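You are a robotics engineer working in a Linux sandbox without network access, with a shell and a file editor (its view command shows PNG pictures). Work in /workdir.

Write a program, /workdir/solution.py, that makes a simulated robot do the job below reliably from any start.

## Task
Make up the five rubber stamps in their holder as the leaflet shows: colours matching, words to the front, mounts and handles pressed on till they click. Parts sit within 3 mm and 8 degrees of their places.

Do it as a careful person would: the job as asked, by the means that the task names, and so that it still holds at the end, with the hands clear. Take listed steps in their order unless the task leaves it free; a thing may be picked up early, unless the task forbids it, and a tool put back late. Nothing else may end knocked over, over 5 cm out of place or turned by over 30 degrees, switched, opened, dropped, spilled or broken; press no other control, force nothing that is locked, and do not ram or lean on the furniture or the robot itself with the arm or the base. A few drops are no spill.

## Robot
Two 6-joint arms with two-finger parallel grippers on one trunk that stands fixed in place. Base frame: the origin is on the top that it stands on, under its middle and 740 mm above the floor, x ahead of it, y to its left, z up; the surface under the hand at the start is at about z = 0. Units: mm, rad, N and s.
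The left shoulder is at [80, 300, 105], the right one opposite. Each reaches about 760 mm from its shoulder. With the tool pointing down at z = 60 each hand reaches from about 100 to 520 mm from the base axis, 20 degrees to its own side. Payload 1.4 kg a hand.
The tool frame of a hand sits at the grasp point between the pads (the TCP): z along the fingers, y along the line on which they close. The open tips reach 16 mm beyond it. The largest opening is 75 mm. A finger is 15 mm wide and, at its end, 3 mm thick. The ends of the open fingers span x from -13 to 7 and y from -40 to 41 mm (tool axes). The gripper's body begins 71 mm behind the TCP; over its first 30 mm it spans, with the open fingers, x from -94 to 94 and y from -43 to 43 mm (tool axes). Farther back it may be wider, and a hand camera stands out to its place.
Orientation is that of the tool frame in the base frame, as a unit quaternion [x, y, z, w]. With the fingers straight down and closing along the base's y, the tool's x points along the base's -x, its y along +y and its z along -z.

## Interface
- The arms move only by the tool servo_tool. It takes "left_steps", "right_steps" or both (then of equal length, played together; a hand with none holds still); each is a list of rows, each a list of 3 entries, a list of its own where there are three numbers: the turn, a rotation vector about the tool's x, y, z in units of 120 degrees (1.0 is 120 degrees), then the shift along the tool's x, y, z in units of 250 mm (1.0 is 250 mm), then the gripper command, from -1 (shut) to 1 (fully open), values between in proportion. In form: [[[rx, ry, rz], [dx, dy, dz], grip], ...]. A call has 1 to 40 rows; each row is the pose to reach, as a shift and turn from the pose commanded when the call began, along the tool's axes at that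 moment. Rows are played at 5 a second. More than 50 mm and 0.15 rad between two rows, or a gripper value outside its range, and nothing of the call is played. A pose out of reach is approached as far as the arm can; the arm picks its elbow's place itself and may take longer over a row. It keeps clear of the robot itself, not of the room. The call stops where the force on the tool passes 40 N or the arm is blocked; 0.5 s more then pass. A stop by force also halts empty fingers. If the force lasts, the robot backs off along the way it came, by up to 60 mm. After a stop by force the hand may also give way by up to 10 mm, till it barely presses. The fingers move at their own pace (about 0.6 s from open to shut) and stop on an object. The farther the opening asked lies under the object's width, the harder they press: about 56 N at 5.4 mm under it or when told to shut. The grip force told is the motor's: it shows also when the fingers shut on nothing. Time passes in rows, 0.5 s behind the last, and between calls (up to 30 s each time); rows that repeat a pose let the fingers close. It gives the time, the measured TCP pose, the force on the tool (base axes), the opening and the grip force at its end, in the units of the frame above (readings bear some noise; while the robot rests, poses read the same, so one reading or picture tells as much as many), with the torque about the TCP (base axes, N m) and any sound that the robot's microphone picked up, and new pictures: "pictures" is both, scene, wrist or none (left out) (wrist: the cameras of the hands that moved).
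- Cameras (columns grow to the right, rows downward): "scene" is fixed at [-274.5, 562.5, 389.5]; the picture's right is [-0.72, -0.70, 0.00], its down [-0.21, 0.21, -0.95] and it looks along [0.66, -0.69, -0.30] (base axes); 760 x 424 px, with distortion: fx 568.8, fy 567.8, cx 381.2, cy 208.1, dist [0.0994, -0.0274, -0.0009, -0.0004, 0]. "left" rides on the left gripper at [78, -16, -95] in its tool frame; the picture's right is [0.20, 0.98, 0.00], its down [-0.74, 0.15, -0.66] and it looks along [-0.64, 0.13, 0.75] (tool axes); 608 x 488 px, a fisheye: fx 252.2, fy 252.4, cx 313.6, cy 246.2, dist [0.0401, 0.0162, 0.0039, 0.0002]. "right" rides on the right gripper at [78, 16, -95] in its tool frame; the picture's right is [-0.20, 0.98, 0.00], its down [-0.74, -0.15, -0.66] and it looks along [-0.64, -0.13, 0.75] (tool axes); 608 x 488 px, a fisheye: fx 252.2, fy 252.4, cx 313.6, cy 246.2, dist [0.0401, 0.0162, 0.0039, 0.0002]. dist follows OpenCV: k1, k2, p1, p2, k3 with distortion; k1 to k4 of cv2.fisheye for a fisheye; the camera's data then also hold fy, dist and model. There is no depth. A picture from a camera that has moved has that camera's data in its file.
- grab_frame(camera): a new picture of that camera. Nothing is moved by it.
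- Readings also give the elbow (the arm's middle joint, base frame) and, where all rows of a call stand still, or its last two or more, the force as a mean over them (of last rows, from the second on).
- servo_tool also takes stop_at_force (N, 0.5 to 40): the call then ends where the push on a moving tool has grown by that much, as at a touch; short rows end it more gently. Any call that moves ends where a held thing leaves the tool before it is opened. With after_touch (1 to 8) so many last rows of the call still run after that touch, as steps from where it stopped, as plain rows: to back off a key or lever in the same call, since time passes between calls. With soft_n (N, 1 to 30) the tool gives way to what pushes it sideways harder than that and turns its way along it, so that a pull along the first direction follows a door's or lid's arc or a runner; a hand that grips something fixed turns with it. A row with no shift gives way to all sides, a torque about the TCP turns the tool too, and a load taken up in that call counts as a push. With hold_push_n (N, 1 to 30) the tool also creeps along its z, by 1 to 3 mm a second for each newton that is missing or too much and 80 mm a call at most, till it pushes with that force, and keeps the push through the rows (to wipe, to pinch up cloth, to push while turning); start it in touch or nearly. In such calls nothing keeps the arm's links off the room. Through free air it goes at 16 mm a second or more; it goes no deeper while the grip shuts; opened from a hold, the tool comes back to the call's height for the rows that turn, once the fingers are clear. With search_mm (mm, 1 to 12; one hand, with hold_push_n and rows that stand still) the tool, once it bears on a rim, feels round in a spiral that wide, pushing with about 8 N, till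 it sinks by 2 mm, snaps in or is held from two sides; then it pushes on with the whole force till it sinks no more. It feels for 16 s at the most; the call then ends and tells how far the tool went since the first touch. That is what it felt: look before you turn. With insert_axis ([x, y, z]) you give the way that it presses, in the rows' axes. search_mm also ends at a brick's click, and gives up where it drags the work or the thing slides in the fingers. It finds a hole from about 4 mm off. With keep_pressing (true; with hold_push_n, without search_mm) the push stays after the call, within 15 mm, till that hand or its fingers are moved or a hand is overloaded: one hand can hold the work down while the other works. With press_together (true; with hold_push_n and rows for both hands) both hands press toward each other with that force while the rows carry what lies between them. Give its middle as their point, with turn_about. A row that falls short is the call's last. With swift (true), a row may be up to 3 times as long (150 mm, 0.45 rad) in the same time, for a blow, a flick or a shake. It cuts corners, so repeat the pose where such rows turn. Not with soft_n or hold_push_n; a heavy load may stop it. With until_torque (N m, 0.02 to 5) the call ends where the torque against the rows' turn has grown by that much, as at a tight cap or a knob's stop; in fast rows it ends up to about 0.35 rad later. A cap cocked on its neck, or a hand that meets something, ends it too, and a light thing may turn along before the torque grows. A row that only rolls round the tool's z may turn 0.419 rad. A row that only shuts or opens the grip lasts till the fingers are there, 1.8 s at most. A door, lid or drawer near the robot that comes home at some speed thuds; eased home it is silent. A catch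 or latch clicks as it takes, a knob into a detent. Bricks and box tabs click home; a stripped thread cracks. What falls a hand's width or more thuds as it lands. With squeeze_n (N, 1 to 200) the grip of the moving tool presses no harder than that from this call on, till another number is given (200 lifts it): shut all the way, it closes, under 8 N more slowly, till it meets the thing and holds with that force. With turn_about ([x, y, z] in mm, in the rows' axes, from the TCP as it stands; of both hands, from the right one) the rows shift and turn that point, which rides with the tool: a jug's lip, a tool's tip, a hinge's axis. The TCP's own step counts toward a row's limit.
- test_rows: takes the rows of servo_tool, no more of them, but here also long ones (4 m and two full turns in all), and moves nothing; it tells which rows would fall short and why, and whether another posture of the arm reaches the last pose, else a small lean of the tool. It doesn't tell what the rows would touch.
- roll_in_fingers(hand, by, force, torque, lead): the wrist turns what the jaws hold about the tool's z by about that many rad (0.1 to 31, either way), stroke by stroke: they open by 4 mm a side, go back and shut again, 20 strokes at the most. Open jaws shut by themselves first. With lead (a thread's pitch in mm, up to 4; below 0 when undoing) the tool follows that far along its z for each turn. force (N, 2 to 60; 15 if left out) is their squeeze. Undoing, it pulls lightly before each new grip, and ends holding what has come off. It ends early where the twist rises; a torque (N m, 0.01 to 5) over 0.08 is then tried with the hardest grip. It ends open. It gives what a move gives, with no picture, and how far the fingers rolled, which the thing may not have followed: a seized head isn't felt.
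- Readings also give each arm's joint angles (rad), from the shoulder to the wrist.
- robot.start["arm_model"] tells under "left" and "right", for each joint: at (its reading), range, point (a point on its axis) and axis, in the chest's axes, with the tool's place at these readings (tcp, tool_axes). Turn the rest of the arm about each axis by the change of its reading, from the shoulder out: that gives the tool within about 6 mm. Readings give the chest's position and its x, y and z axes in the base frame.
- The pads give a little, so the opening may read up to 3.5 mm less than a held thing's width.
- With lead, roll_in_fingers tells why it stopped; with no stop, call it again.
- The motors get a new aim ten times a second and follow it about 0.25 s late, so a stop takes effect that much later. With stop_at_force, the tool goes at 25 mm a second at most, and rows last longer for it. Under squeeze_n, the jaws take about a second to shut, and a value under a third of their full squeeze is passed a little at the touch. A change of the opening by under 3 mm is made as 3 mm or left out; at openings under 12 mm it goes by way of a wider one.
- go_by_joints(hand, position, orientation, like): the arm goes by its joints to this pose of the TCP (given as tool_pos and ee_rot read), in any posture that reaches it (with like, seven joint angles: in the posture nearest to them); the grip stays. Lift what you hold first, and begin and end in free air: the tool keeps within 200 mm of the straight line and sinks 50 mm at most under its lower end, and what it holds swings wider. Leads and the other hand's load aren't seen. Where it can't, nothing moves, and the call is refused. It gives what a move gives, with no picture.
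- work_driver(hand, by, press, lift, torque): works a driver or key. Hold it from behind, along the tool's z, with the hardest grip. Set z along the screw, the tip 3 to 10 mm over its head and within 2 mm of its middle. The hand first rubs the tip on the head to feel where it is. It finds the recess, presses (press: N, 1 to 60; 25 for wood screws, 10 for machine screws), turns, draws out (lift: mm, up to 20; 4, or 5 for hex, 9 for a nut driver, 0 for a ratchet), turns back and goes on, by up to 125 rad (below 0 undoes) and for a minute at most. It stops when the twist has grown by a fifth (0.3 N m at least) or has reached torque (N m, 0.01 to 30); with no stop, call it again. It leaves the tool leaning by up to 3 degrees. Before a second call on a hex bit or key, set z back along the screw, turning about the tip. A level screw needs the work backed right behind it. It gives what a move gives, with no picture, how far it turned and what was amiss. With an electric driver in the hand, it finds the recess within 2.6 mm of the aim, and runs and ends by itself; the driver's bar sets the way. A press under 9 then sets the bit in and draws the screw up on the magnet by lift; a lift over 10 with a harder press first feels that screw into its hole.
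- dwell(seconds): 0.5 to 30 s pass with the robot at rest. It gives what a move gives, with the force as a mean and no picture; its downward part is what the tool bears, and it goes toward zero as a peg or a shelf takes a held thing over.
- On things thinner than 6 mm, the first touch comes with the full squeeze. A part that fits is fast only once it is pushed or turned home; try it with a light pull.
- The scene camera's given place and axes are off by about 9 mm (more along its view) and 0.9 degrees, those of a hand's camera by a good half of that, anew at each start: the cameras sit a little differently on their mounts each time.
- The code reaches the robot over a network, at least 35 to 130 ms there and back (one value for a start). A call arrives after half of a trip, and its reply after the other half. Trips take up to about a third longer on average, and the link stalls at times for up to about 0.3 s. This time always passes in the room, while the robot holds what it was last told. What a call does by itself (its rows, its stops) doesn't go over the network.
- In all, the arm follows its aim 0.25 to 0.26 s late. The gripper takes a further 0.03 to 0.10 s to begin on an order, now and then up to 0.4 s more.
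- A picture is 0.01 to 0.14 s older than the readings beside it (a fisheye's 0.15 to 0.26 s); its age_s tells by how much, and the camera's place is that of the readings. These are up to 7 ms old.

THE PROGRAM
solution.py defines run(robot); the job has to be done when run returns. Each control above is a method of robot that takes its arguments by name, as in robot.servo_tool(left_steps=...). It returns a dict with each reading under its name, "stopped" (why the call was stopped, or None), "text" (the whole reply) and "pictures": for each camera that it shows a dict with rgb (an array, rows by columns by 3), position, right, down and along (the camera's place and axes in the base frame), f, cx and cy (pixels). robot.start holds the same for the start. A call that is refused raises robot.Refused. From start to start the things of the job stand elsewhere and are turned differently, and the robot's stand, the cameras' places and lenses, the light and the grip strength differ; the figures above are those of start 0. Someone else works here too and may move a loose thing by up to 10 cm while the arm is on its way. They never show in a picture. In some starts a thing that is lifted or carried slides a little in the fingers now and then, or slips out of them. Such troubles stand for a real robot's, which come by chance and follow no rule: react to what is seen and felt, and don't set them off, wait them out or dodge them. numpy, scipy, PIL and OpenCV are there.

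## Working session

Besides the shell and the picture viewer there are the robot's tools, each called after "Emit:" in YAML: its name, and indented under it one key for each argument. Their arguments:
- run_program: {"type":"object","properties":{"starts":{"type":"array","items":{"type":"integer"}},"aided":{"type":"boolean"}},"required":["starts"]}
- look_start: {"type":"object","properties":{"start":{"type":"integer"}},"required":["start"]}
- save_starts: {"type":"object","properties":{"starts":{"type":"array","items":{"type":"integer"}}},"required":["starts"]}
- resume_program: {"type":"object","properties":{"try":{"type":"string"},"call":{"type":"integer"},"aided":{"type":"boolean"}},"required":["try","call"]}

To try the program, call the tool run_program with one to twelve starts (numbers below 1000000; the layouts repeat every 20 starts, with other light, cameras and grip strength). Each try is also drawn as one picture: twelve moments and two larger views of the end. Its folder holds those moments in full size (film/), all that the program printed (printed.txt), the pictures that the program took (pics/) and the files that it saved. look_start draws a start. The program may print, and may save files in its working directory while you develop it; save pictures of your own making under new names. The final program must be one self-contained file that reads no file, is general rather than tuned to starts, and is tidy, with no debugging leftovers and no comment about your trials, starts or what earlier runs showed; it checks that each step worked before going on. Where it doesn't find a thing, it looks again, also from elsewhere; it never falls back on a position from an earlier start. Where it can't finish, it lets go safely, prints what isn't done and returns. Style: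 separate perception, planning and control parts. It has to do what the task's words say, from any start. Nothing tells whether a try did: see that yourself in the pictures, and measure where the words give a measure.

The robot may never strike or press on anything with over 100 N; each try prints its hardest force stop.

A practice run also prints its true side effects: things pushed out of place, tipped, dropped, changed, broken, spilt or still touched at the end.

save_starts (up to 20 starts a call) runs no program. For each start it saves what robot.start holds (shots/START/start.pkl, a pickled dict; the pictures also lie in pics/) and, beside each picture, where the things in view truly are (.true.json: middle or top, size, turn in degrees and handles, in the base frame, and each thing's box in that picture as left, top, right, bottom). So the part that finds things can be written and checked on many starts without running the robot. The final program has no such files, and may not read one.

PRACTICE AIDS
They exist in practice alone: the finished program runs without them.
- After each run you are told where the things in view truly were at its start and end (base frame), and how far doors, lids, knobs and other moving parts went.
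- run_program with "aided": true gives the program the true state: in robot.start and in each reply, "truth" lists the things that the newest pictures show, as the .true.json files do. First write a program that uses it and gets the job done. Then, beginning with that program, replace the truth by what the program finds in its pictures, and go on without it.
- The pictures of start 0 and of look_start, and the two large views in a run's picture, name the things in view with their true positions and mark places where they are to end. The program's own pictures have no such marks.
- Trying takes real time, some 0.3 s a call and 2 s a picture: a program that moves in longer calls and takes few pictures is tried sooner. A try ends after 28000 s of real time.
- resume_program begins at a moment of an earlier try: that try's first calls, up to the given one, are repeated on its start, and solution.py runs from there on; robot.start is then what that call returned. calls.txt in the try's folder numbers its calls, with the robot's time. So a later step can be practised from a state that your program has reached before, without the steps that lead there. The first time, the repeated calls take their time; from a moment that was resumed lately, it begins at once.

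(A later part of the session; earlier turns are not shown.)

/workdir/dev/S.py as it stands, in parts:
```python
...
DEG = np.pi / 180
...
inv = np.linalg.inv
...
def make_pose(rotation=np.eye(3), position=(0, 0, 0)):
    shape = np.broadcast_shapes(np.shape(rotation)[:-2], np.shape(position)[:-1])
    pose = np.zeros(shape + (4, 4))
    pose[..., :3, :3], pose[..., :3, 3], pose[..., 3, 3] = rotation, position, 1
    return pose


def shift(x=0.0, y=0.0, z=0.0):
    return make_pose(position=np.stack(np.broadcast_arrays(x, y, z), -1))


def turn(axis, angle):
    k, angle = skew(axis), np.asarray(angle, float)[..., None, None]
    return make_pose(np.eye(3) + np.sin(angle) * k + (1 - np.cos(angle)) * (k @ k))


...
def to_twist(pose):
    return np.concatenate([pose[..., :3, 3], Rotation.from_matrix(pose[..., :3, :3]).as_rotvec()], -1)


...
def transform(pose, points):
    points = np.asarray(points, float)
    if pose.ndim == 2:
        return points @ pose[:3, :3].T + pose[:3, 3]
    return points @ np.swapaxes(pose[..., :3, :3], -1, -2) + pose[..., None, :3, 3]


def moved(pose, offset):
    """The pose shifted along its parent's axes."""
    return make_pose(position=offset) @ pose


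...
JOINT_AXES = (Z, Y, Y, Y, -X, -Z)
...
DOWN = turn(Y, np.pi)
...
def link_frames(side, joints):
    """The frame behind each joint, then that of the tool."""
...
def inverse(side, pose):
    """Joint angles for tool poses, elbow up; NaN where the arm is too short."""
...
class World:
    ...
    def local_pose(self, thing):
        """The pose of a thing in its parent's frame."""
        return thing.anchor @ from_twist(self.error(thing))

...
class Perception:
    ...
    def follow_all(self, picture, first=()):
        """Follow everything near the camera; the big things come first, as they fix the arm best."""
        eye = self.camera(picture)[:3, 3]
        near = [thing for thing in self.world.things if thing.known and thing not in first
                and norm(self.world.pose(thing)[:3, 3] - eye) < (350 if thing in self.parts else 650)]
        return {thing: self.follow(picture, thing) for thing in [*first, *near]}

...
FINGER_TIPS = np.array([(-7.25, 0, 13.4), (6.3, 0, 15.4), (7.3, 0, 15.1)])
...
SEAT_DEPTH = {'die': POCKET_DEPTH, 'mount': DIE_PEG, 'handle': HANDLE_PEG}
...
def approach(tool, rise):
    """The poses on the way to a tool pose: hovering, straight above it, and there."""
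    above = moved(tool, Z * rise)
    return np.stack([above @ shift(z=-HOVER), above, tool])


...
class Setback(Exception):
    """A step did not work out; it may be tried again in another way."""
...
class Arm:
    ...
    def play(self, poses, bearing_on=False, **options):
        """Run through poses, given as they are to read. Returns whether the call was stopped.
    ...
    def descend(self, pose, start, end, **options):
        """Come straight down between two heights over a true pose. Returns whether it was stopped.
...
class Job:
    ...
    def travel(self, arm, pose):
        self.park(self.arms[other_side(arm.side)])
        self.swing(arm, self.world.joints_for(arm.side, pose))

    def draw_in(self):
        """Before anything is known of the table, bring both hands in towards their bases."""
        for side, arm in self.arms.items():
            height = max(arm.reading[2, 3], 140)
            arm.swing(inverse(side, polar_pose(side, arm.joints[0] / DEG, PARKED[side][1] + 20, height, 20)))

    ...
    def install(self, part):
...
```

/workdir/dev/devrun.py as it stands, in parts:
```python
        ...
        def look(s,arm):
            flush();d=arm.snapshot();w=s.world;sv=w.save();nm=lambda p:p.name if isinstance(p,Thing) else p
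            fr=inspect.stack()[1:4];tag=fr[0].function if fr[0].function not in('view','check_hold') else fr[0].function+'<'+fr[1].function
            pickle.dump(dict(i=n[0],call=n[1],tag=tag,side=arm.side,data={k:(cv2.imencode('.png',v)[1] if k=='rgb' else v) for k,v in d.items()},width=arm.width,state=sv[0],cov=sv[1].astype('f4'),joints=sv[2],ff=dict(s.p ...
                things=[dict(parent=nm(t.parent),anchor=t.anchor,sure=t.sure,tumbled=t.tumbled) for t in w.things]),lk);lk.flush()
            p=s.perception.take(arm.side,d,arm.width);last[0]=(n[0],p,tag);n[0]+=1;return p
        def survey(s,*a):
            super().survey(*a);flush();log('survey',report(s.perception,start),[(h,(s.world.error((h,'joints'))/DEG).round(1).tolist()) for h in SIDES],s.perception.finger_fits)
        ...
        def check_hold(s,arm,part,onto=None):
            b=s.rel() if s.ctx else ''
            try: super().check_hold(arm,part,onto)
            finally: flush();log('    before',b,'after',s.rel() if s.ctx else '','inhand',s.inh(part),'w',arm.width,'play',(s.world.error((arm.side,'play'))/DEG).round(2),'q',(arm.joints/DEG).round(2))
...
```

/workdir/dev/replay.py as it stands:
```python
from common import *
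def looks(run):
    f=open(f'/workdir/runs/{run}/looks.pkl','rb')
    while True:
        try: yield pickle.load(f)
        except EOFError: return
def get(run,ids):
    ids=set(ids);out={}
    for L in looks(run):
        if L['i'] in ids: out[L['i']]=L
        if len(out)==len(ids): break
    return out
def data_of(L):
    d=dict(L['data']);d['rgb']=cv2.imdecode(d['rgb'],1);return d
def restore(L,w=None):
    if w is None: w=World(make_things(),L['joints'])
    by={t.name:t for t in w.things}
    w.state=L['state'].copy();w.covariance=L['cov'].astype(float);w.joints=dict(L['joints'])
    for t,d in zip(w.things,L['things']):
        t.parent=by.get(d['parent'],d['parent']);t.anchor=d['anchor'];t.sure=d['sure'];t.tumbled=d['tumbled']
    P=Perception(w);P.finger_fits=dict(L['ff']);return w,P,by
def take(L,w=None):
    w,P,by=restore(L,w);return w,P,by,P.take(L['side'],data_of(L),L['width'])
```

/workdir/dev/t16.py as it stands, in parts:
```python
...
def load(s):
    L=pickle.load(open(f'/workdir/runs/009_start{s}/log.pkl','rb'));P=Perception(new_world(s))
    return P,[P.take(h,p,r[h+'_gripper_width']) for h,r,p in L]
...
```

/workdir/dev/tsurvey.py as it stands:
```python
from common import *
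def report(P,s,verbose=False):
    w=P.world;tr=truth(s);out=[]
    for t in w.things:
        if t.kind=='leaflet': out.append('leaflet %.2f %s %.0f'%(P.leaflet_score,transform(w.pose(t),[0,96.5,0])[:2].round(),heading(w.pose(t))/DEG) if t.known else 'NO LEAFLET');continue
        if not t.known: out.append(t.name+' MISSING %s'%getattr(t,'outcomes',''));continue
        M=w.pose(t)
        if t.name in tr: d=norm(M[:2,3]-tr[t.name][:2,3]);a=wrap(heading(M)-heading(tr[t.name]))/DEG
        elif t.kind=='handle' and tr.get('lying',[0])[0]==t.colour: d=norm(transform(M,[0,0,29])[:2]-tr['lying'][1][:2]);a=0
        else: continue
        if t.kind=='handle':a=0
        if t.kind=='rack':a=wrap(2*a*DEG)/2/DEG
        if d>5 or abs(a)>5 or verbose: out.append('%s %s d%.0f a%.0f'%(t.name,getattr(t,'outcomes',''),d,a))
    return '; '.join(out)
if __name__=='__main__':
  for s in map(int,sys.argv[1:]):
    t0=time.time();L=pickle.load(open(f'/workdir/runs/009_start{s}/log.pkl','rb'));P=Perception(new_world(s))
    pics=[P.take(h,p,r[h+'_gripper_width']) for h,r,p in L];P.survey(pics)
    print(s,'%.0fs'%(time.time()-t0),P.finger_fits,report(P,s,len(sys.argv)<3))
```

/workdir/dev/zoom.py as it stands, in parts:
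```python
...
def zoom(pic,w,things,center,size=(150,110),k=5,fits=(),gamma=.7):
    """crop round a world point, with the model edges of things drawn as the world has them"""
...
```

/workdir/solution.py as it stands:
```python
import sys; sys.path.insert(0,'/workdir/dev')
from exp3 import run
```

View /workdir/pics/m.png

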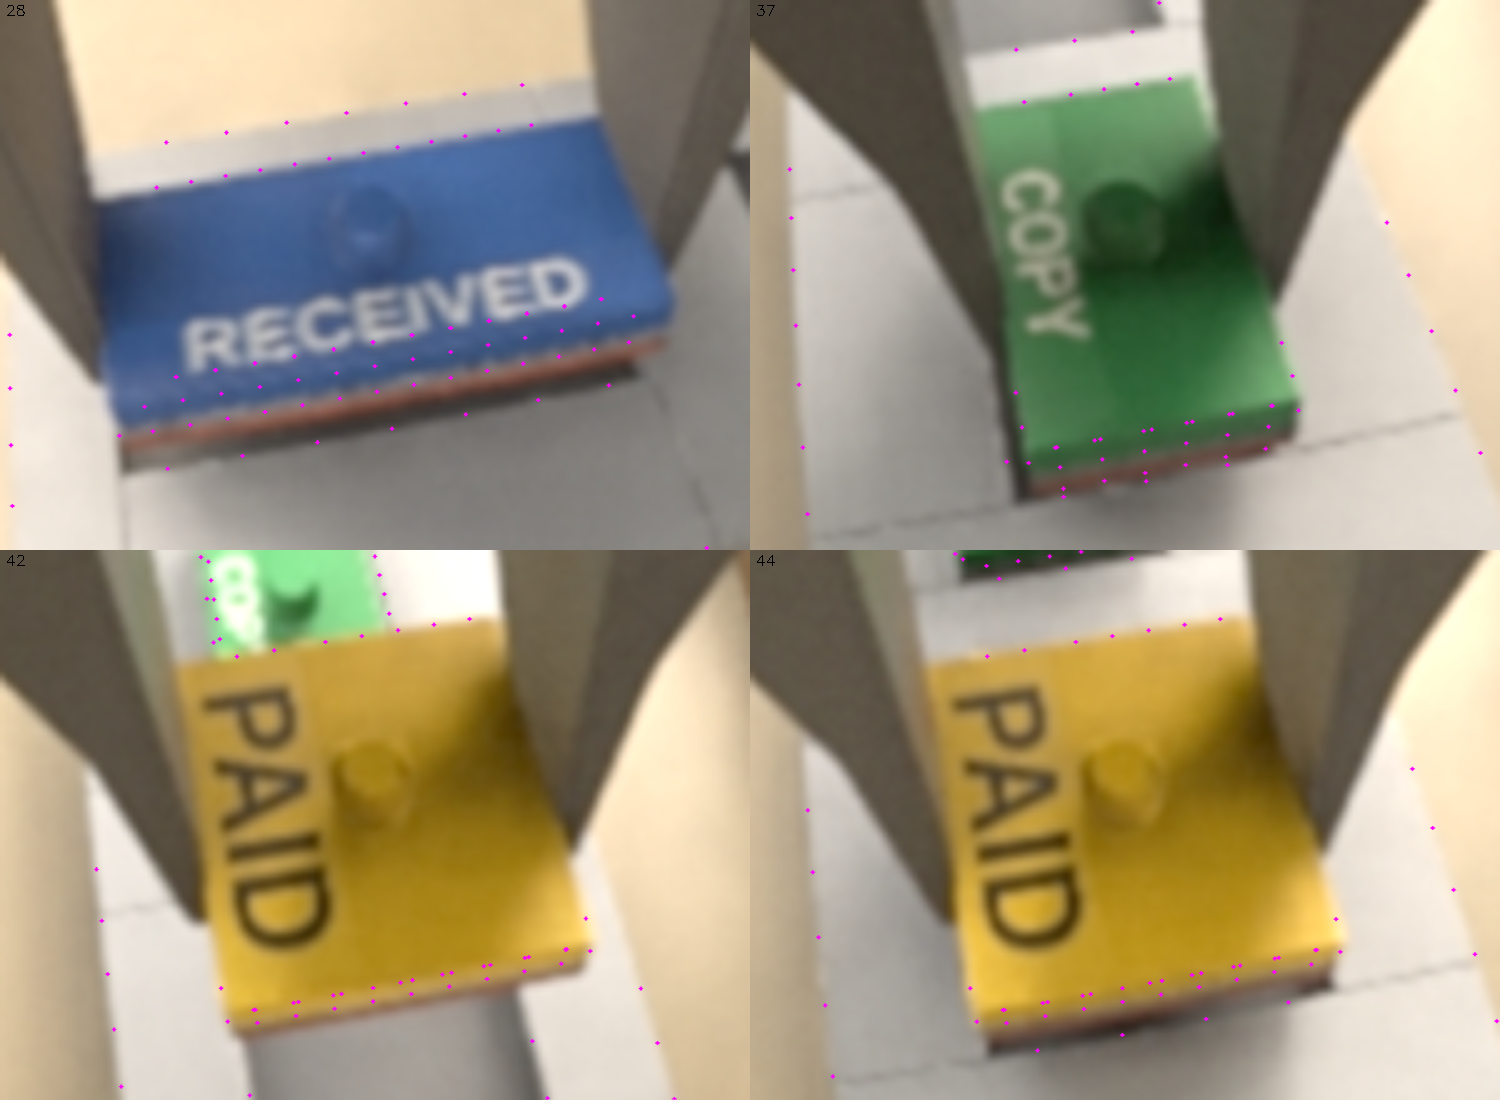

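```bash
cd /workdir/dev; cat > exp4.py <<'E'
"""fingertip geometry, joint stiffness, pressing"""
import devrun
from common import *
import exp3
def run_(s):
    log=S.LOG;w=s.world
    s.draw_in();s.survey();by={t.name:t for t in s.world.things};arm=s.arms['right'];rec=[]
    for spot,yaw,leans in (((235,-400),-25,(0,-10,-20,-30,10,20,30,0)),((215,-130),30,(0,-10,10))):
      for lean in leans:
        pose=make_pose(position=(*spot,0))@turn(Z,yaw*DEG)@turn(Y,-lean*DEG)@DOWN
        pose[2,3]=-transform(pose*[1,1,1,0],FINGER_TIPS)[:,2].min()
        try:
            s.travel(arm,moved(pose,Z*35));arm.opening=40;arm.descend(pose,12,7);arm.descend(pose,12,7);s.perception.follow_all(s.look(arm))
            arm.descend(pose,12,7);out=[]
            for d in (-3,-7,-12):
                arm.play([moved(arm.aim,Z*(d-(7 if d==-3 else last))*k/4) for k in (1,2,3,4,4)],bearing_on=True);last=d
                r=s.arms['right'].robot.__class__.last
                rec.append((lean,inverse('right',arm.aim),arm.joints.copy(),np.r_[r['right_ft_force'],r['right_wrist_torque']]))
                out.append('%.1f %s'%(arm.pose()[2,3]-pose[2,3],arm.force))
            log('lean',lean,*out,'slide',(arm.pose()-pose)[:2,3].round(1));arm.play([moved(arm.aim,Z*k) for k in (15,30,40,40)]);arm.opening=75
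        except Setback as e: log(lean,e)
    pickle.dump(rec,open('k.pkl','wb'))
    for name in ('green die','green mount','green handle'): s.install(by[name])
def seat(s,arm,part,onto,goal):
    log=S.LOG;depth=SEAT_DEPTH[part.kind];w=s.world
    tool=lambda dx=0,dy=0:w.pose(onto)@goal@shift(dx,dy)@inv(w.local_pose(part))
    rel=lambda:(to_twist(inv(w.pose(onto)@goal)@w.pose(part))/[1,1,1,DEG,DEG,DEG]).round(2)
    s.travel(arm,approach(tool(),depth+10)[0]);s.check_hold(arm,part,onto)
    for i in range(2): arm.descend(tool(),depth+7,depth+3)
    s.check_hold(arm,part,onto)
    if part.kind=='die':
        rec=[]
        for i in range(16):
            arm.descend(tool(),depth+7,depth+3,bearing_on=True);log('  rep',rel(),((arm.joints-inverse(arm.side,arm.aim))/DEG).round(2))
        arm.descend(tool(),depth+7,depth+3)
    for k in range(25):
        c=np.random.normal(0,min(.4*k**.5,1),2)
        arm.descend(tool(*c),depth+3,-1,bearing_on=True);log('  final',c,rel(),arm.force)
        if rel()[2]<(2.5 if part.kind=='die' else depth-3): return
    raise Setback('no')
def press_home(s,arm):
    a0=arm.aim
    for d in range(5,36,5):
        arm.play([moved(a0,-Z*(d-5+5*k/3)) for k in (1,2,3,3)],bearing_on=True);r=arm.robot.__class__.last
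        S.LOG('  push',d,arm.force,r['right_wrist_torque'],arm.pose()[:3,3].round(1),((arm.joints-inverse(arm.side,arm.aim))/DEG).round(1))
        if arm.clicks: break
    arm.play([moved(a0,-Z*d*k/3) for k in (2,1,0,0)],bearing_on=True);S.LOG('  relax',arm.force,arm.pose()[:3,3].round(1))
    return arm.clicks>0
S.Job.seat=seat;S.Job.run=run_;S.Job.press_home=press_home;devrun.CALLS=False
run=devrun.run
E
sed -i 's/from exp3 import run/from exp4 import run/' ../solution.py
```

```text
(no output)
```

Emit:
run_program:
  starts: [8]

```text
start 8: the program ran to its end; ended at 468 s after 275 calls; force stops 0; side effects: none; picture: runs/014_start8/film.png
truly, at the start (base frame, mm): stamp holder middle [313.0, -199.0, 10.0], turned -90.0 degrees; blue stamp die middle [198.0, -47.0, 8.0], turned 48.0 degrees; red stamp die middle [476.0, 103.0, 8.0], turned -69.0 degrees; green stamp die middle [189.0, -210.0, 8.0], turned 125.0 degrees; yellow stamp die middle [273.0, 101.0, 8.0], turned 129.0 degrees; white stamp die middle [426.0, 213.0, 8.0], turned 116.0 degrees; received stamp mount middle [529.0, -459.0, 9.0], turned -125.0 degrees; blue stamp handle middle [409.0, -340.0, 35.0], turned -95.0 degrees; urgent stamp mount middle [401.0, -573.0, 9.0], turned -82.0 degrees; red stamp handle middle [426.0, -155.0, 35.0], turned -95.0 degrees; copy stamp mount middle [244.0, -513.0, 9.0], turned -69.0 degrees; green stamp handle middle [403.0, -402.0, 35.0], turned -95.0 degrees; paid stamp mount middle [441.0, -475.0, 9.0], turned -56.0 degrees; yellow stamp handle middle [421.0, -217.0, 35.0], turned -95.0 degrees; void stamp mount middle [307.0, -551.0, 9.0], turned -84.0 degrees; white stamp handle middle [415.0, -278.0, 35.0], turned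 -95.0 degrees
truly, at the end (base frame, mm): stamp holder middle [313.0, -199.0, 10.0], turned -90.0 degrees; blue stamp die middle [198.0, -47.0, 8.0], turned 48.0 degrees; red stamp die middle [476.0, 103.0, 8.0], turned -69.0 degrees; green stamp die middle [312.0, -214.0, 24.0], turned -90.0 degrees; yellow stamp die middle [273.0, 101.0, 8.0], turned 129.0 degrees; white stamp die middle [426.0, 213.0, 8.0], turned 116.0 degrees; received stamp mount middle [529.0, -459.0, 9.0], turned -125.0 degrees; blue stamp handle middle [409.0, -340.0, 35.0], turned -95.0 degrees; urgent stamp mount middle [401.0, -573.0, 9.0], turned -82.0 degrees; red stamp handle middle [426.0, -155.0, 35.0], turned -95.0 degrees; copy stamp mount middle [312.0, -214.0, 35.0], turned -89.0 degrees; green stamp handle middle [312.0, -214.0, 63.0], turned -89.0 degrees; paid stamp mount middle [441.0, -475.0, 9.0], turned -56.0 degrees; yellow stamp handle middle [421.0, -217.0, 35.0], turned -95.0 degrees; void stamp mount middle [307.0, -551.0, 9.0], turned -84.0 degrees; white stamp handle middle [415.0, -278.0, 35.0], turned -95.0 degrees
real 239 calls 275 looks 41
```

```bash
cd /workdir; grep -vE '^  look' runs/014_start8/log.txt | cut -c1-175 | sed 's/ play .*//' | tail -n +2
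```

```text
lean 0 1.8 [1.3 0.3 5.8] 1.7 [ 0.7 -0.5  9. ] 1.6 [ 1.3  0.2 14.2] slide [-0.3  1.2]
lean -10 3.0 [1.7 0.  6.3] 2.8 [0.7 0.5 9.8] 2.6 [ 2.4 -1.1 12.9] slide [ 0.6 -0.2]
lean -20 3.0 [ 2.  -1.4  5.7] 2.9 [ 2.9 -1.2  8.5] 2.7 [ 3.  -1.3  9.8] slide [ 0.9 -0.1]
lean -30 2.7 [ 1.9 -0.3  4.8] 2.7 [ 1.6 -1.   7.7] 2.5 [ 3.9 -2.8 10.2] slide [ 0.1 -0.6]
lean 10 1.7 [-0.6  0.5  7.3] 1.6 [-0.2  1.2 10.8] 1.5 [-1.5  1.6 15.9] slide [ 0.6 -0.7]
lean 20 1.4 [-0.7  1.5  8. ] 1.2 [-2.7  2.5 14. ] 1.1 [-2.5  3.4 19.7] slide [ 1.1 -0.4]
lean 30 8.1 [-0.2  0.5  0.3] 4.9 [-0.1  0.2  0.5] 1.8 [-0.1 -0.2  4.5] slide [ 1.5 -0.7]
lean 0 1.0 [-0.4  0.   6.8] 1.0 [ 0.6 -1.9 10.5] 0.9 [ 0.9 -1.5 14.7] slide [ 0.2 -0.5]
lean 0 1.8 [-0.2 -1.2  6.2] 1.7 [ 1.  -0.4  8.1] 1.7 [ 1.5  0.2 13.1] slide [0.2 0.9]
lean -10 3.6 [ 1.1 -0.1  6. ] 3.3 [1.4 0.1 9.1] 3.2 [ 1.8  0.1 11.5] slide [0.5 1. ]
lean 10 1.8 [1.  0.4 6.4] 1.7 [-0.3  0.6  9.8] 1.7 [-1.2 -0.5 14.4] slide [0.1 1.2]
== green die call 154 t 276 real 144
  grip right [ 188. -213.   20.] lean 0 w 26.0 hold [-0.   0.  19.9] room 0.55
  gripped 24.8 inhand [-0.4 -0.   0.4  0.1 -0.1  0. ]
    before [ 1.2 -0.1 42.3  0.1 -0.2 -0.3] after [-0.1 -0.5 42.1  0.  -0.2 -0.3] inhand [-0.8  0.   0.2  0.  -0.1  0.1] w 24.8
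    before [ 0.2  0.4  8.2 -0.2  0.1 -0.2] after [ 0.1 -0.4  7.9 -0.1  0.2  0. ] inhand [-0.7 -0.1  0.2  0.1 -0.1  0.3] w 24.8
  rep [-0.12  0.23  7.87 -0.04 -0.16  0.12] [ 0.09  0.16 -0.12  0.09  0.13 -0.02]
  rep [-0.04 -0.21  7.06  0.13 -0.01  0.37] [ 0.08 -0.12  0.37 -0.35  0.06 -0.28]
  rep [ 0.41 -0.42  7.11  0.13 -0.16 -0.12] [ 0.08 -0.06  0.32 -0.29  0.19  0.2 ]
  rep [ 0.73 -1.07  7.08 -0.03 -0.18  0.13] [ 0.06 -0.1   0.38 -0.15  0.14 -0.07]
  rep [ 0.75 -0.82  7.13 -0.28 -0.11 -0.02] [-0.08  0.13  0.08  0.1  -0.02 -0.06]
  rep [ 0.55 -0.33  6.22  0.05 -0.1   0.06] [ 0.    0.02  0.43 -0.43  0.11 -0.05]
  rep [ 1.09 -0.87  7.19 -0.03 -0.19  0.15] [-0.01 -0.1   0.36 -0.12  0.16 -0.16]
  rep [ 0.21 -0.19  7.17  0.05 -0.42  0.38] [ 0.25  0.1   0.16 -0.11  0.4  -0.13]
  rep [-0.16 -0.05  6.91  0.04 -0.1   0.15] [ 0.11  0.08  0.19 -0.25  0.11 -0.04]
  rep [ 0.6  -0.28  8.2  -0.03 -0.2   0.32] [ 0.04 -0.04  0.05  0.13  0.17 -0.27]
  rep [ 0.74 -0.54  7.62 -0.19 -0.36  0.23] [ 0.08  0.15 -0.02  0.21  0.24 -0.15]
  rep [ 0.29 -0.36  7.38  0.05 -0.26 -0.01] [ 0.14  0.04  0.16 -0.1   0.26  0.15]
  rep [-0.18  0.05  7.1  -0.19 -0.35  0.07] [ 0.17  0.41 -0.2   0.13  0.23  0.1 ]
  rep [ 0.84 -0.39  8.05 -0.03 -0.35 -0.01] [0.07 0.04 0.01 0.15 0.3  0.08]
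  rep [ 0.23 -0.21  7.46 -0.03 -0.35  0.23] [ 0.18  0.14  0.04  0.02  0.31 -0.06]
  rep [ 0.77  0.3   7.15 -0.11 -0.28  0.16] [-0.02  0.25 -0.04  0.03  0.21 -0.18]
  final [0. 0.] [-0.31 -0.24  1.33  0.53  0.37  0.26] [-0.1 -0.2  3.1]
  seated [-0.3 -0.2  1.3  0.5  0.4  0.3]
  let_go holder [ 312.  -217.1   17.2] clicks 0
  check True [ 0.4  0.2 -0.1 -0.  -0.1 -0.2]
== green mount call 203 t 0 real 186
  grip right [ 244. -516.   20.] lean 0 w 26.0 hold [-0.  -0.  19.9] room 0.53
  gripped 25.5 inhand [ 0.2  0.   0.6  0.  -0.2  0. ]
    before [-0.2 -2.3 42.2  0.3 -0.2  0.5] after [ 0.7 -2.1 42.1  0.5  0.7 -0. ] inhand [-0.3  0.1  0.8  0.3  0.7 -0.3] w 25.5
    before [ 0.4 -0.6  8.3  0.1  0.1 -0.3] after [ 0.8 -1.1  8.2  0.1  0.2 -0.6] inhand [-0.4  0.2  0.9  0.4  0.9 -0.4] w 25.5
  final [0. 0.] [-0.37  0.47  1.15  0.33  0.26  0.42] [ 0.5 -0.1  3.9]
  seated [-0.4  0.5  1.2  0.3  0.3  0.4]
  push 5 [0.6 0.  7.4] [0.01, -0.03, -0.02] [ 312.9 -217.6   45.7] [-0.1 -0.7 -0.8  1.1 -0.3 -0.4]
  push 10 [-0.1 -1.9  9.7] [0.0, 0.01, -0.03] [ 313.4 -216.6   45.6] [-0.1 -1.2 -1.4  1.9 -0.5 -0.4]
  push 15 [-0.2 -1.5 14.6] [-0.02, -0.04, 0.0] [ 313.7 -216.4   45.2] [-0.1 -1.6 -2.1  2.9 -0.6 -0.5]
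   call 233 servo_tool None ['heard: snap']
  push 20 [ 0.1 -3.3 17.3] [0.04, 0.0, -0.03] [ 313.3 -216.6   44.3] [-0.1 -2.2 -2.5  3.8 -0.6 -0.4]
  relax [-2.9 -2.6  1. ] [ 313.2 -216.9   44.8]
  let_go green die [ 313.4 -216.6   25.8] clicks 1
  check True [-0.5  0.5 -0.2 -0.2  0.   0.4]
== green handle call 240 t 0 real 214
  grip right [ 402. -405.   59.] lean 7 w 26.6 hold [-0.2  0.9 52.9] room 0.40
  gripped 25.0 inhand [ 0.1 -0.3 -0.1 -0.2 -0.   0. ]
    before [-2.1  6.1 45.2  0.5  0.   0. ] after [-3.   6.5 45.6 -0.8 -0.2 -0. ] inhand [ 0.  -0.4  0.9 -1.4 -0.1  0. ] w 25.0
    before [ 0.2  0.7 12.4  0.1  0.  -0.2] after [-0.4  1.1 12.2  0.1  0.1 -0.2] inhand [-0.  -0.2  0.9 -1.3 -0.2  0. ] w 25.0
  final [0. 0.] [ 0.12 -0.08  1.75  0.23  0.14  0.04] [ 0.9 -0.6  3.1]
  seated [ 0.1 -0.1  1.8  0.2  0.1  0. ]
  push 5 [ 1.  -0.9  6.6] [0.04, -0.07, 0.03] [ 313.6 -216.8   87.6] [ 0.  -0.4 -1.2  1.5  0.1  0.1]
  push 10 [ 2.   0.8 10.6] [0.03, -0.04, -0.01] [ 313.6 -216.3   87.6] [ 0.2 -0.6 -2.2  2.7  0.3  0.1]
  push 15 [-1.  -0.8 11.5] [0.03, -0.05, 0.01] [ 313.  -216.8   87.5] [ 0.1 -1.7 -2.1  2.8  0.1  0. ]
  push 20 [ 1.3 -0.3 15.6] [0.02, -0.06, 0.01] [ 313.  -216.6   87.2] [ 0.1 -2.  -2.9  3.9  0.1  0.1]
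   call 268 servo_tool None ['heard: snap']
  push 25 [-0.8 -0.3 17.2] [-0.01, -0.03, -0.01] [ 312.5 -216.5   86.3] [ 0.2 -2.7 -3.   4.3  0.2  0.1]
  relax [-1.5  0.3 -1.3] [ 312.9 -217.1   87.2]
  let_go green mount [ 312.6 -217.2   35.2] clicks 1
  check True [   0.4   -0.4   -0.1   -0.     0.4 -180. ]
END real 239 calls 275 looks 41
```

```bash
cd /workdir/dev; python - <<'E'
from common import *
rec=pickle.load(open('../runs/014_start8/k.pkl','rb'));T=[];D=[]
for lean,aim,q,wr in rec:
    fr=link_frames('right',q);p=fr[-1][:3,3]
    T.append([(np.cross((p-f[:3,3])/1000,wr[:3])+wr[3:])@(f[:3,:3]@a) for f,a in zip(fr,JOINT_AXES)]);D.append(q-aim)
T=np.array(T);D=np.array(D)
for j in range(6):
    A=np.c_[T[:,j],np.ones(len(T))];x=np.linalg.lstsq(A,D[:,j],rcond=None)[0];print(j+1,'K %.0f'%(1/x[0]),'offset %.2f deg'%(x[1]/DEG),'resid %.2f'%((A@x-D[:,j]).std()/DEG),'range',T[:,j].min().round(2),T[:,j].max().round(2))
E
```

```text
1 K -358 offset -0.01 deg resid 0.09 range -0.35 0.3
2 K 110 offset -0.10 deg resid 0.17 range -3.18 -0.01
3 K 99 offset -0.05 deg resid 0.22 range -3.69 0.06
4 K 22 offset 0.98 deg resid 0.72 range -0.08 0.88
5 K 131 offset -0.01 deg resid 0.08 range -0.2 0.23
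6 K 769 offset -0.00 deg resid 0.08 range -0.09 0.06
```

```bash
cd /workdir/dev; python - <<'E'
from common import *
rec=pickle.load(open('../runs/014_start8/k.pkl','rb'));A=[];b=[]
for lean,aim,q,wr in rec:
    fr=link_frames('right',q);p=fr[-1][:3,3]
    JT=np.array([np.r_[np.cross(f[:3,:3]@a,(p-f[:3,3])/1000),f[:3,:3]@a] for f,a in zip(fr,JOINT_AXES)])
    W=np.diag([1,1,1,20,20,20]);A.append(W@inv(JT)@np.diag(q-aim));b.append(W@wr)
A=np.vstack(A);b=np.concatenate(b);K=np.linalg.lstsq(A,b,rcond=None)[0];print(K,(A@K-b).reshape(-1,6).std(0))
E
grep -c . ../src/*.py; grep -n "def descend" ../src/h_control.py
```

```text
[-60.75  73.75  48.8   18.44  69.96   2.65] [0.84 1.03 1.4  3.15 3.14 0.85]
../src/a_geometry.py:86
../src/b_shapes.py:241
../src/c_kinematics.py:59
../src/d_world.py:160
../src/e_vision.py:212
../src/f_perception.py:286
../src/g_planning.py:302
../src/h_control.py:97
../src/i_job.py:285
82:    def descend(self, pose, start, end, **options):
```

```bash
cd /workdir/dev; python - <<'E'
from common import *
rec=pickle.load(open('../runs/014_start8/k.pkl','rb'))
for k4 in (10,20,30,40):
    out=[]
    for lean,aim,q,wr in rec[2::3]:
        if lean==30: continue
        fr=link_frames('right',q);p=transform(fr[-1],[0,0,14.]);rad=turn(Z,q[0])[:3,0]
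        J=np.array([np.cross(f[:3,:3]@a,(p-f[:3,3])/1000) for f,a in zip(fr,JOINT_AXES)]).T
        C=J@np.diag(1/np.array([80,80,80,k4,10,10.]))@J.T;F=np.linalg.solve(C,J@(q-aim))
        out.append('%d: %.1f/%.1f (%.1f/%.1f)'%(lean,F@rad,F[2],wr[:3]@rad,wr[2]))
    print(k4,' '.join(out))
E
```

```text
10 0: 0.9/12.5 (1.1/14.2) -10: 3.1/12.0 (2.6/12.9) -20: 4.2/9.7 (3.3/9.8) -30: 5.5/8.7 (4.7/10.2) 10: -1.3/14.4 (-2.1/15.9) 20: -4.3/17.1 (-3.8/19.7) 0: 1.1/12.3 (1.5/14.7) 0: 0.7/10.4 (1.2/13.1) -10: 2.5/10.5 (1.4/11.5) 10: -1.3/13.0 (-1.2/14.4)
20 0: -0.6/14.8 (1.1/14.2) -10: 1.9/14.1 (2.6/12.9) -20: 3.2/11.6 (3.3/9.8) -30: 4.6/10.6 (4.7/10.2) 10: -3.3/17.0 (-2.1/15.9) 20: -6.9/20.1 (-3.8/19.7) 0: -0.4/14.4 (1.5/14.7) 0: -0.6/12.1 (1.2/13.1) -10: 1.3/12.2 (1.4/11.5) 10: -3.0/15.0 (-1.2/14.4)
30 0: -2.0/16.9 (1.1/14.2) -10: 0.8/16.0 (2.6/12.9) -20: 2.4/13.3 (3.3/9.8) -30: 3.9/12.4 (4.7/10.2) 10: -5.1/19.3 (-2.1/15.9) 20: -9.5/22.9 (-3.8/19.7) 0: -1.7/16.3 (1.5/14.7) 0: -1.8/13.6 (1.2/13.1) -10: 0.3/13.7 (1.4/11.5) 10: -4.6/16.8 (-1.2/14.4)
40 0: -3.3/18.9 (1.1/14.2) -10: -0.2/17.8 (2.6/12.9) -20: 1.6/14.9 (3.3/9.8) -30: 3.2/14.1 (4.7/10.2) 10: -6.8/21.6 (-2.1/15.9) 20: -11.8/25.5 (-3.8/19.7) 0: -2.9/18.2 (1.5/14.7) 0: -2.9/15.0 (1.2/13.1) -10: -0.7/15.1 (1.4/11.5) 10: -6.1/18.5 (-1.2/14.4)
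```

```bash
cd /workdir; wc -l src/*.py dev/*.py; cat solution.py
```

```text
   126 src/a_geometry.py
   281 src/b_shapes.py
    74 src/c_kinematics.py
   203 src/d_world.py
   247 src/e_vision.py
   322 src/f_perception.py
   353 src/g_planning.py
   122 src/h_control.py
   325 src/i_job.py
  2053 dev/S.py
    18 dev/am.py
    54 dev/base.py
    52 dev/boot.py
    11 dev/build.py
    33 dev/cam.py
    46 dev/common.py
     6 dev/crop.py
    64 dev/devrun.py
    10 dev/ed.py
    83 dev/exp1.py
    45 dev/exp2.py
    40 dev/exp3.py
    50 dev/exp4.py
    17 dev/lf.py
    27 dev/lf2.py
    27 dev/mat.py
    13 dev/mat2.py
    16 dev/mont.py
    12 dev/prof.py
    23 dev/replay.py
     8 dev/sv.py
    10 dev/sv2.py
    18 dev/t1.py
     8 dev/t10.py
    61 dev/t11.py
    11 dev/t12.py
    11 dev/t13.py
    12 dev/t14.py
     9 dev/t15.py
    13 dev/t16.py
     5 dev/t17.py
    16 dev/t18.py
    11 dev/t19.py
    62 dev/t2.py
     5 dev/t20.py
    16 dev/t3.py
    35 dev/t4.py
    28 dev/t5.py
    31 dev/t6.py
    36 dev/t7.py
    11 dev/t8.py
    21 dev/t9.py
    37 dev/tplan.py
    19 dev/tsurvey.py
    19 dev/zoom.py
  5266 total
import sys; sys.path.insert(0,'/workdir/dev')
from exp4 import run
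```

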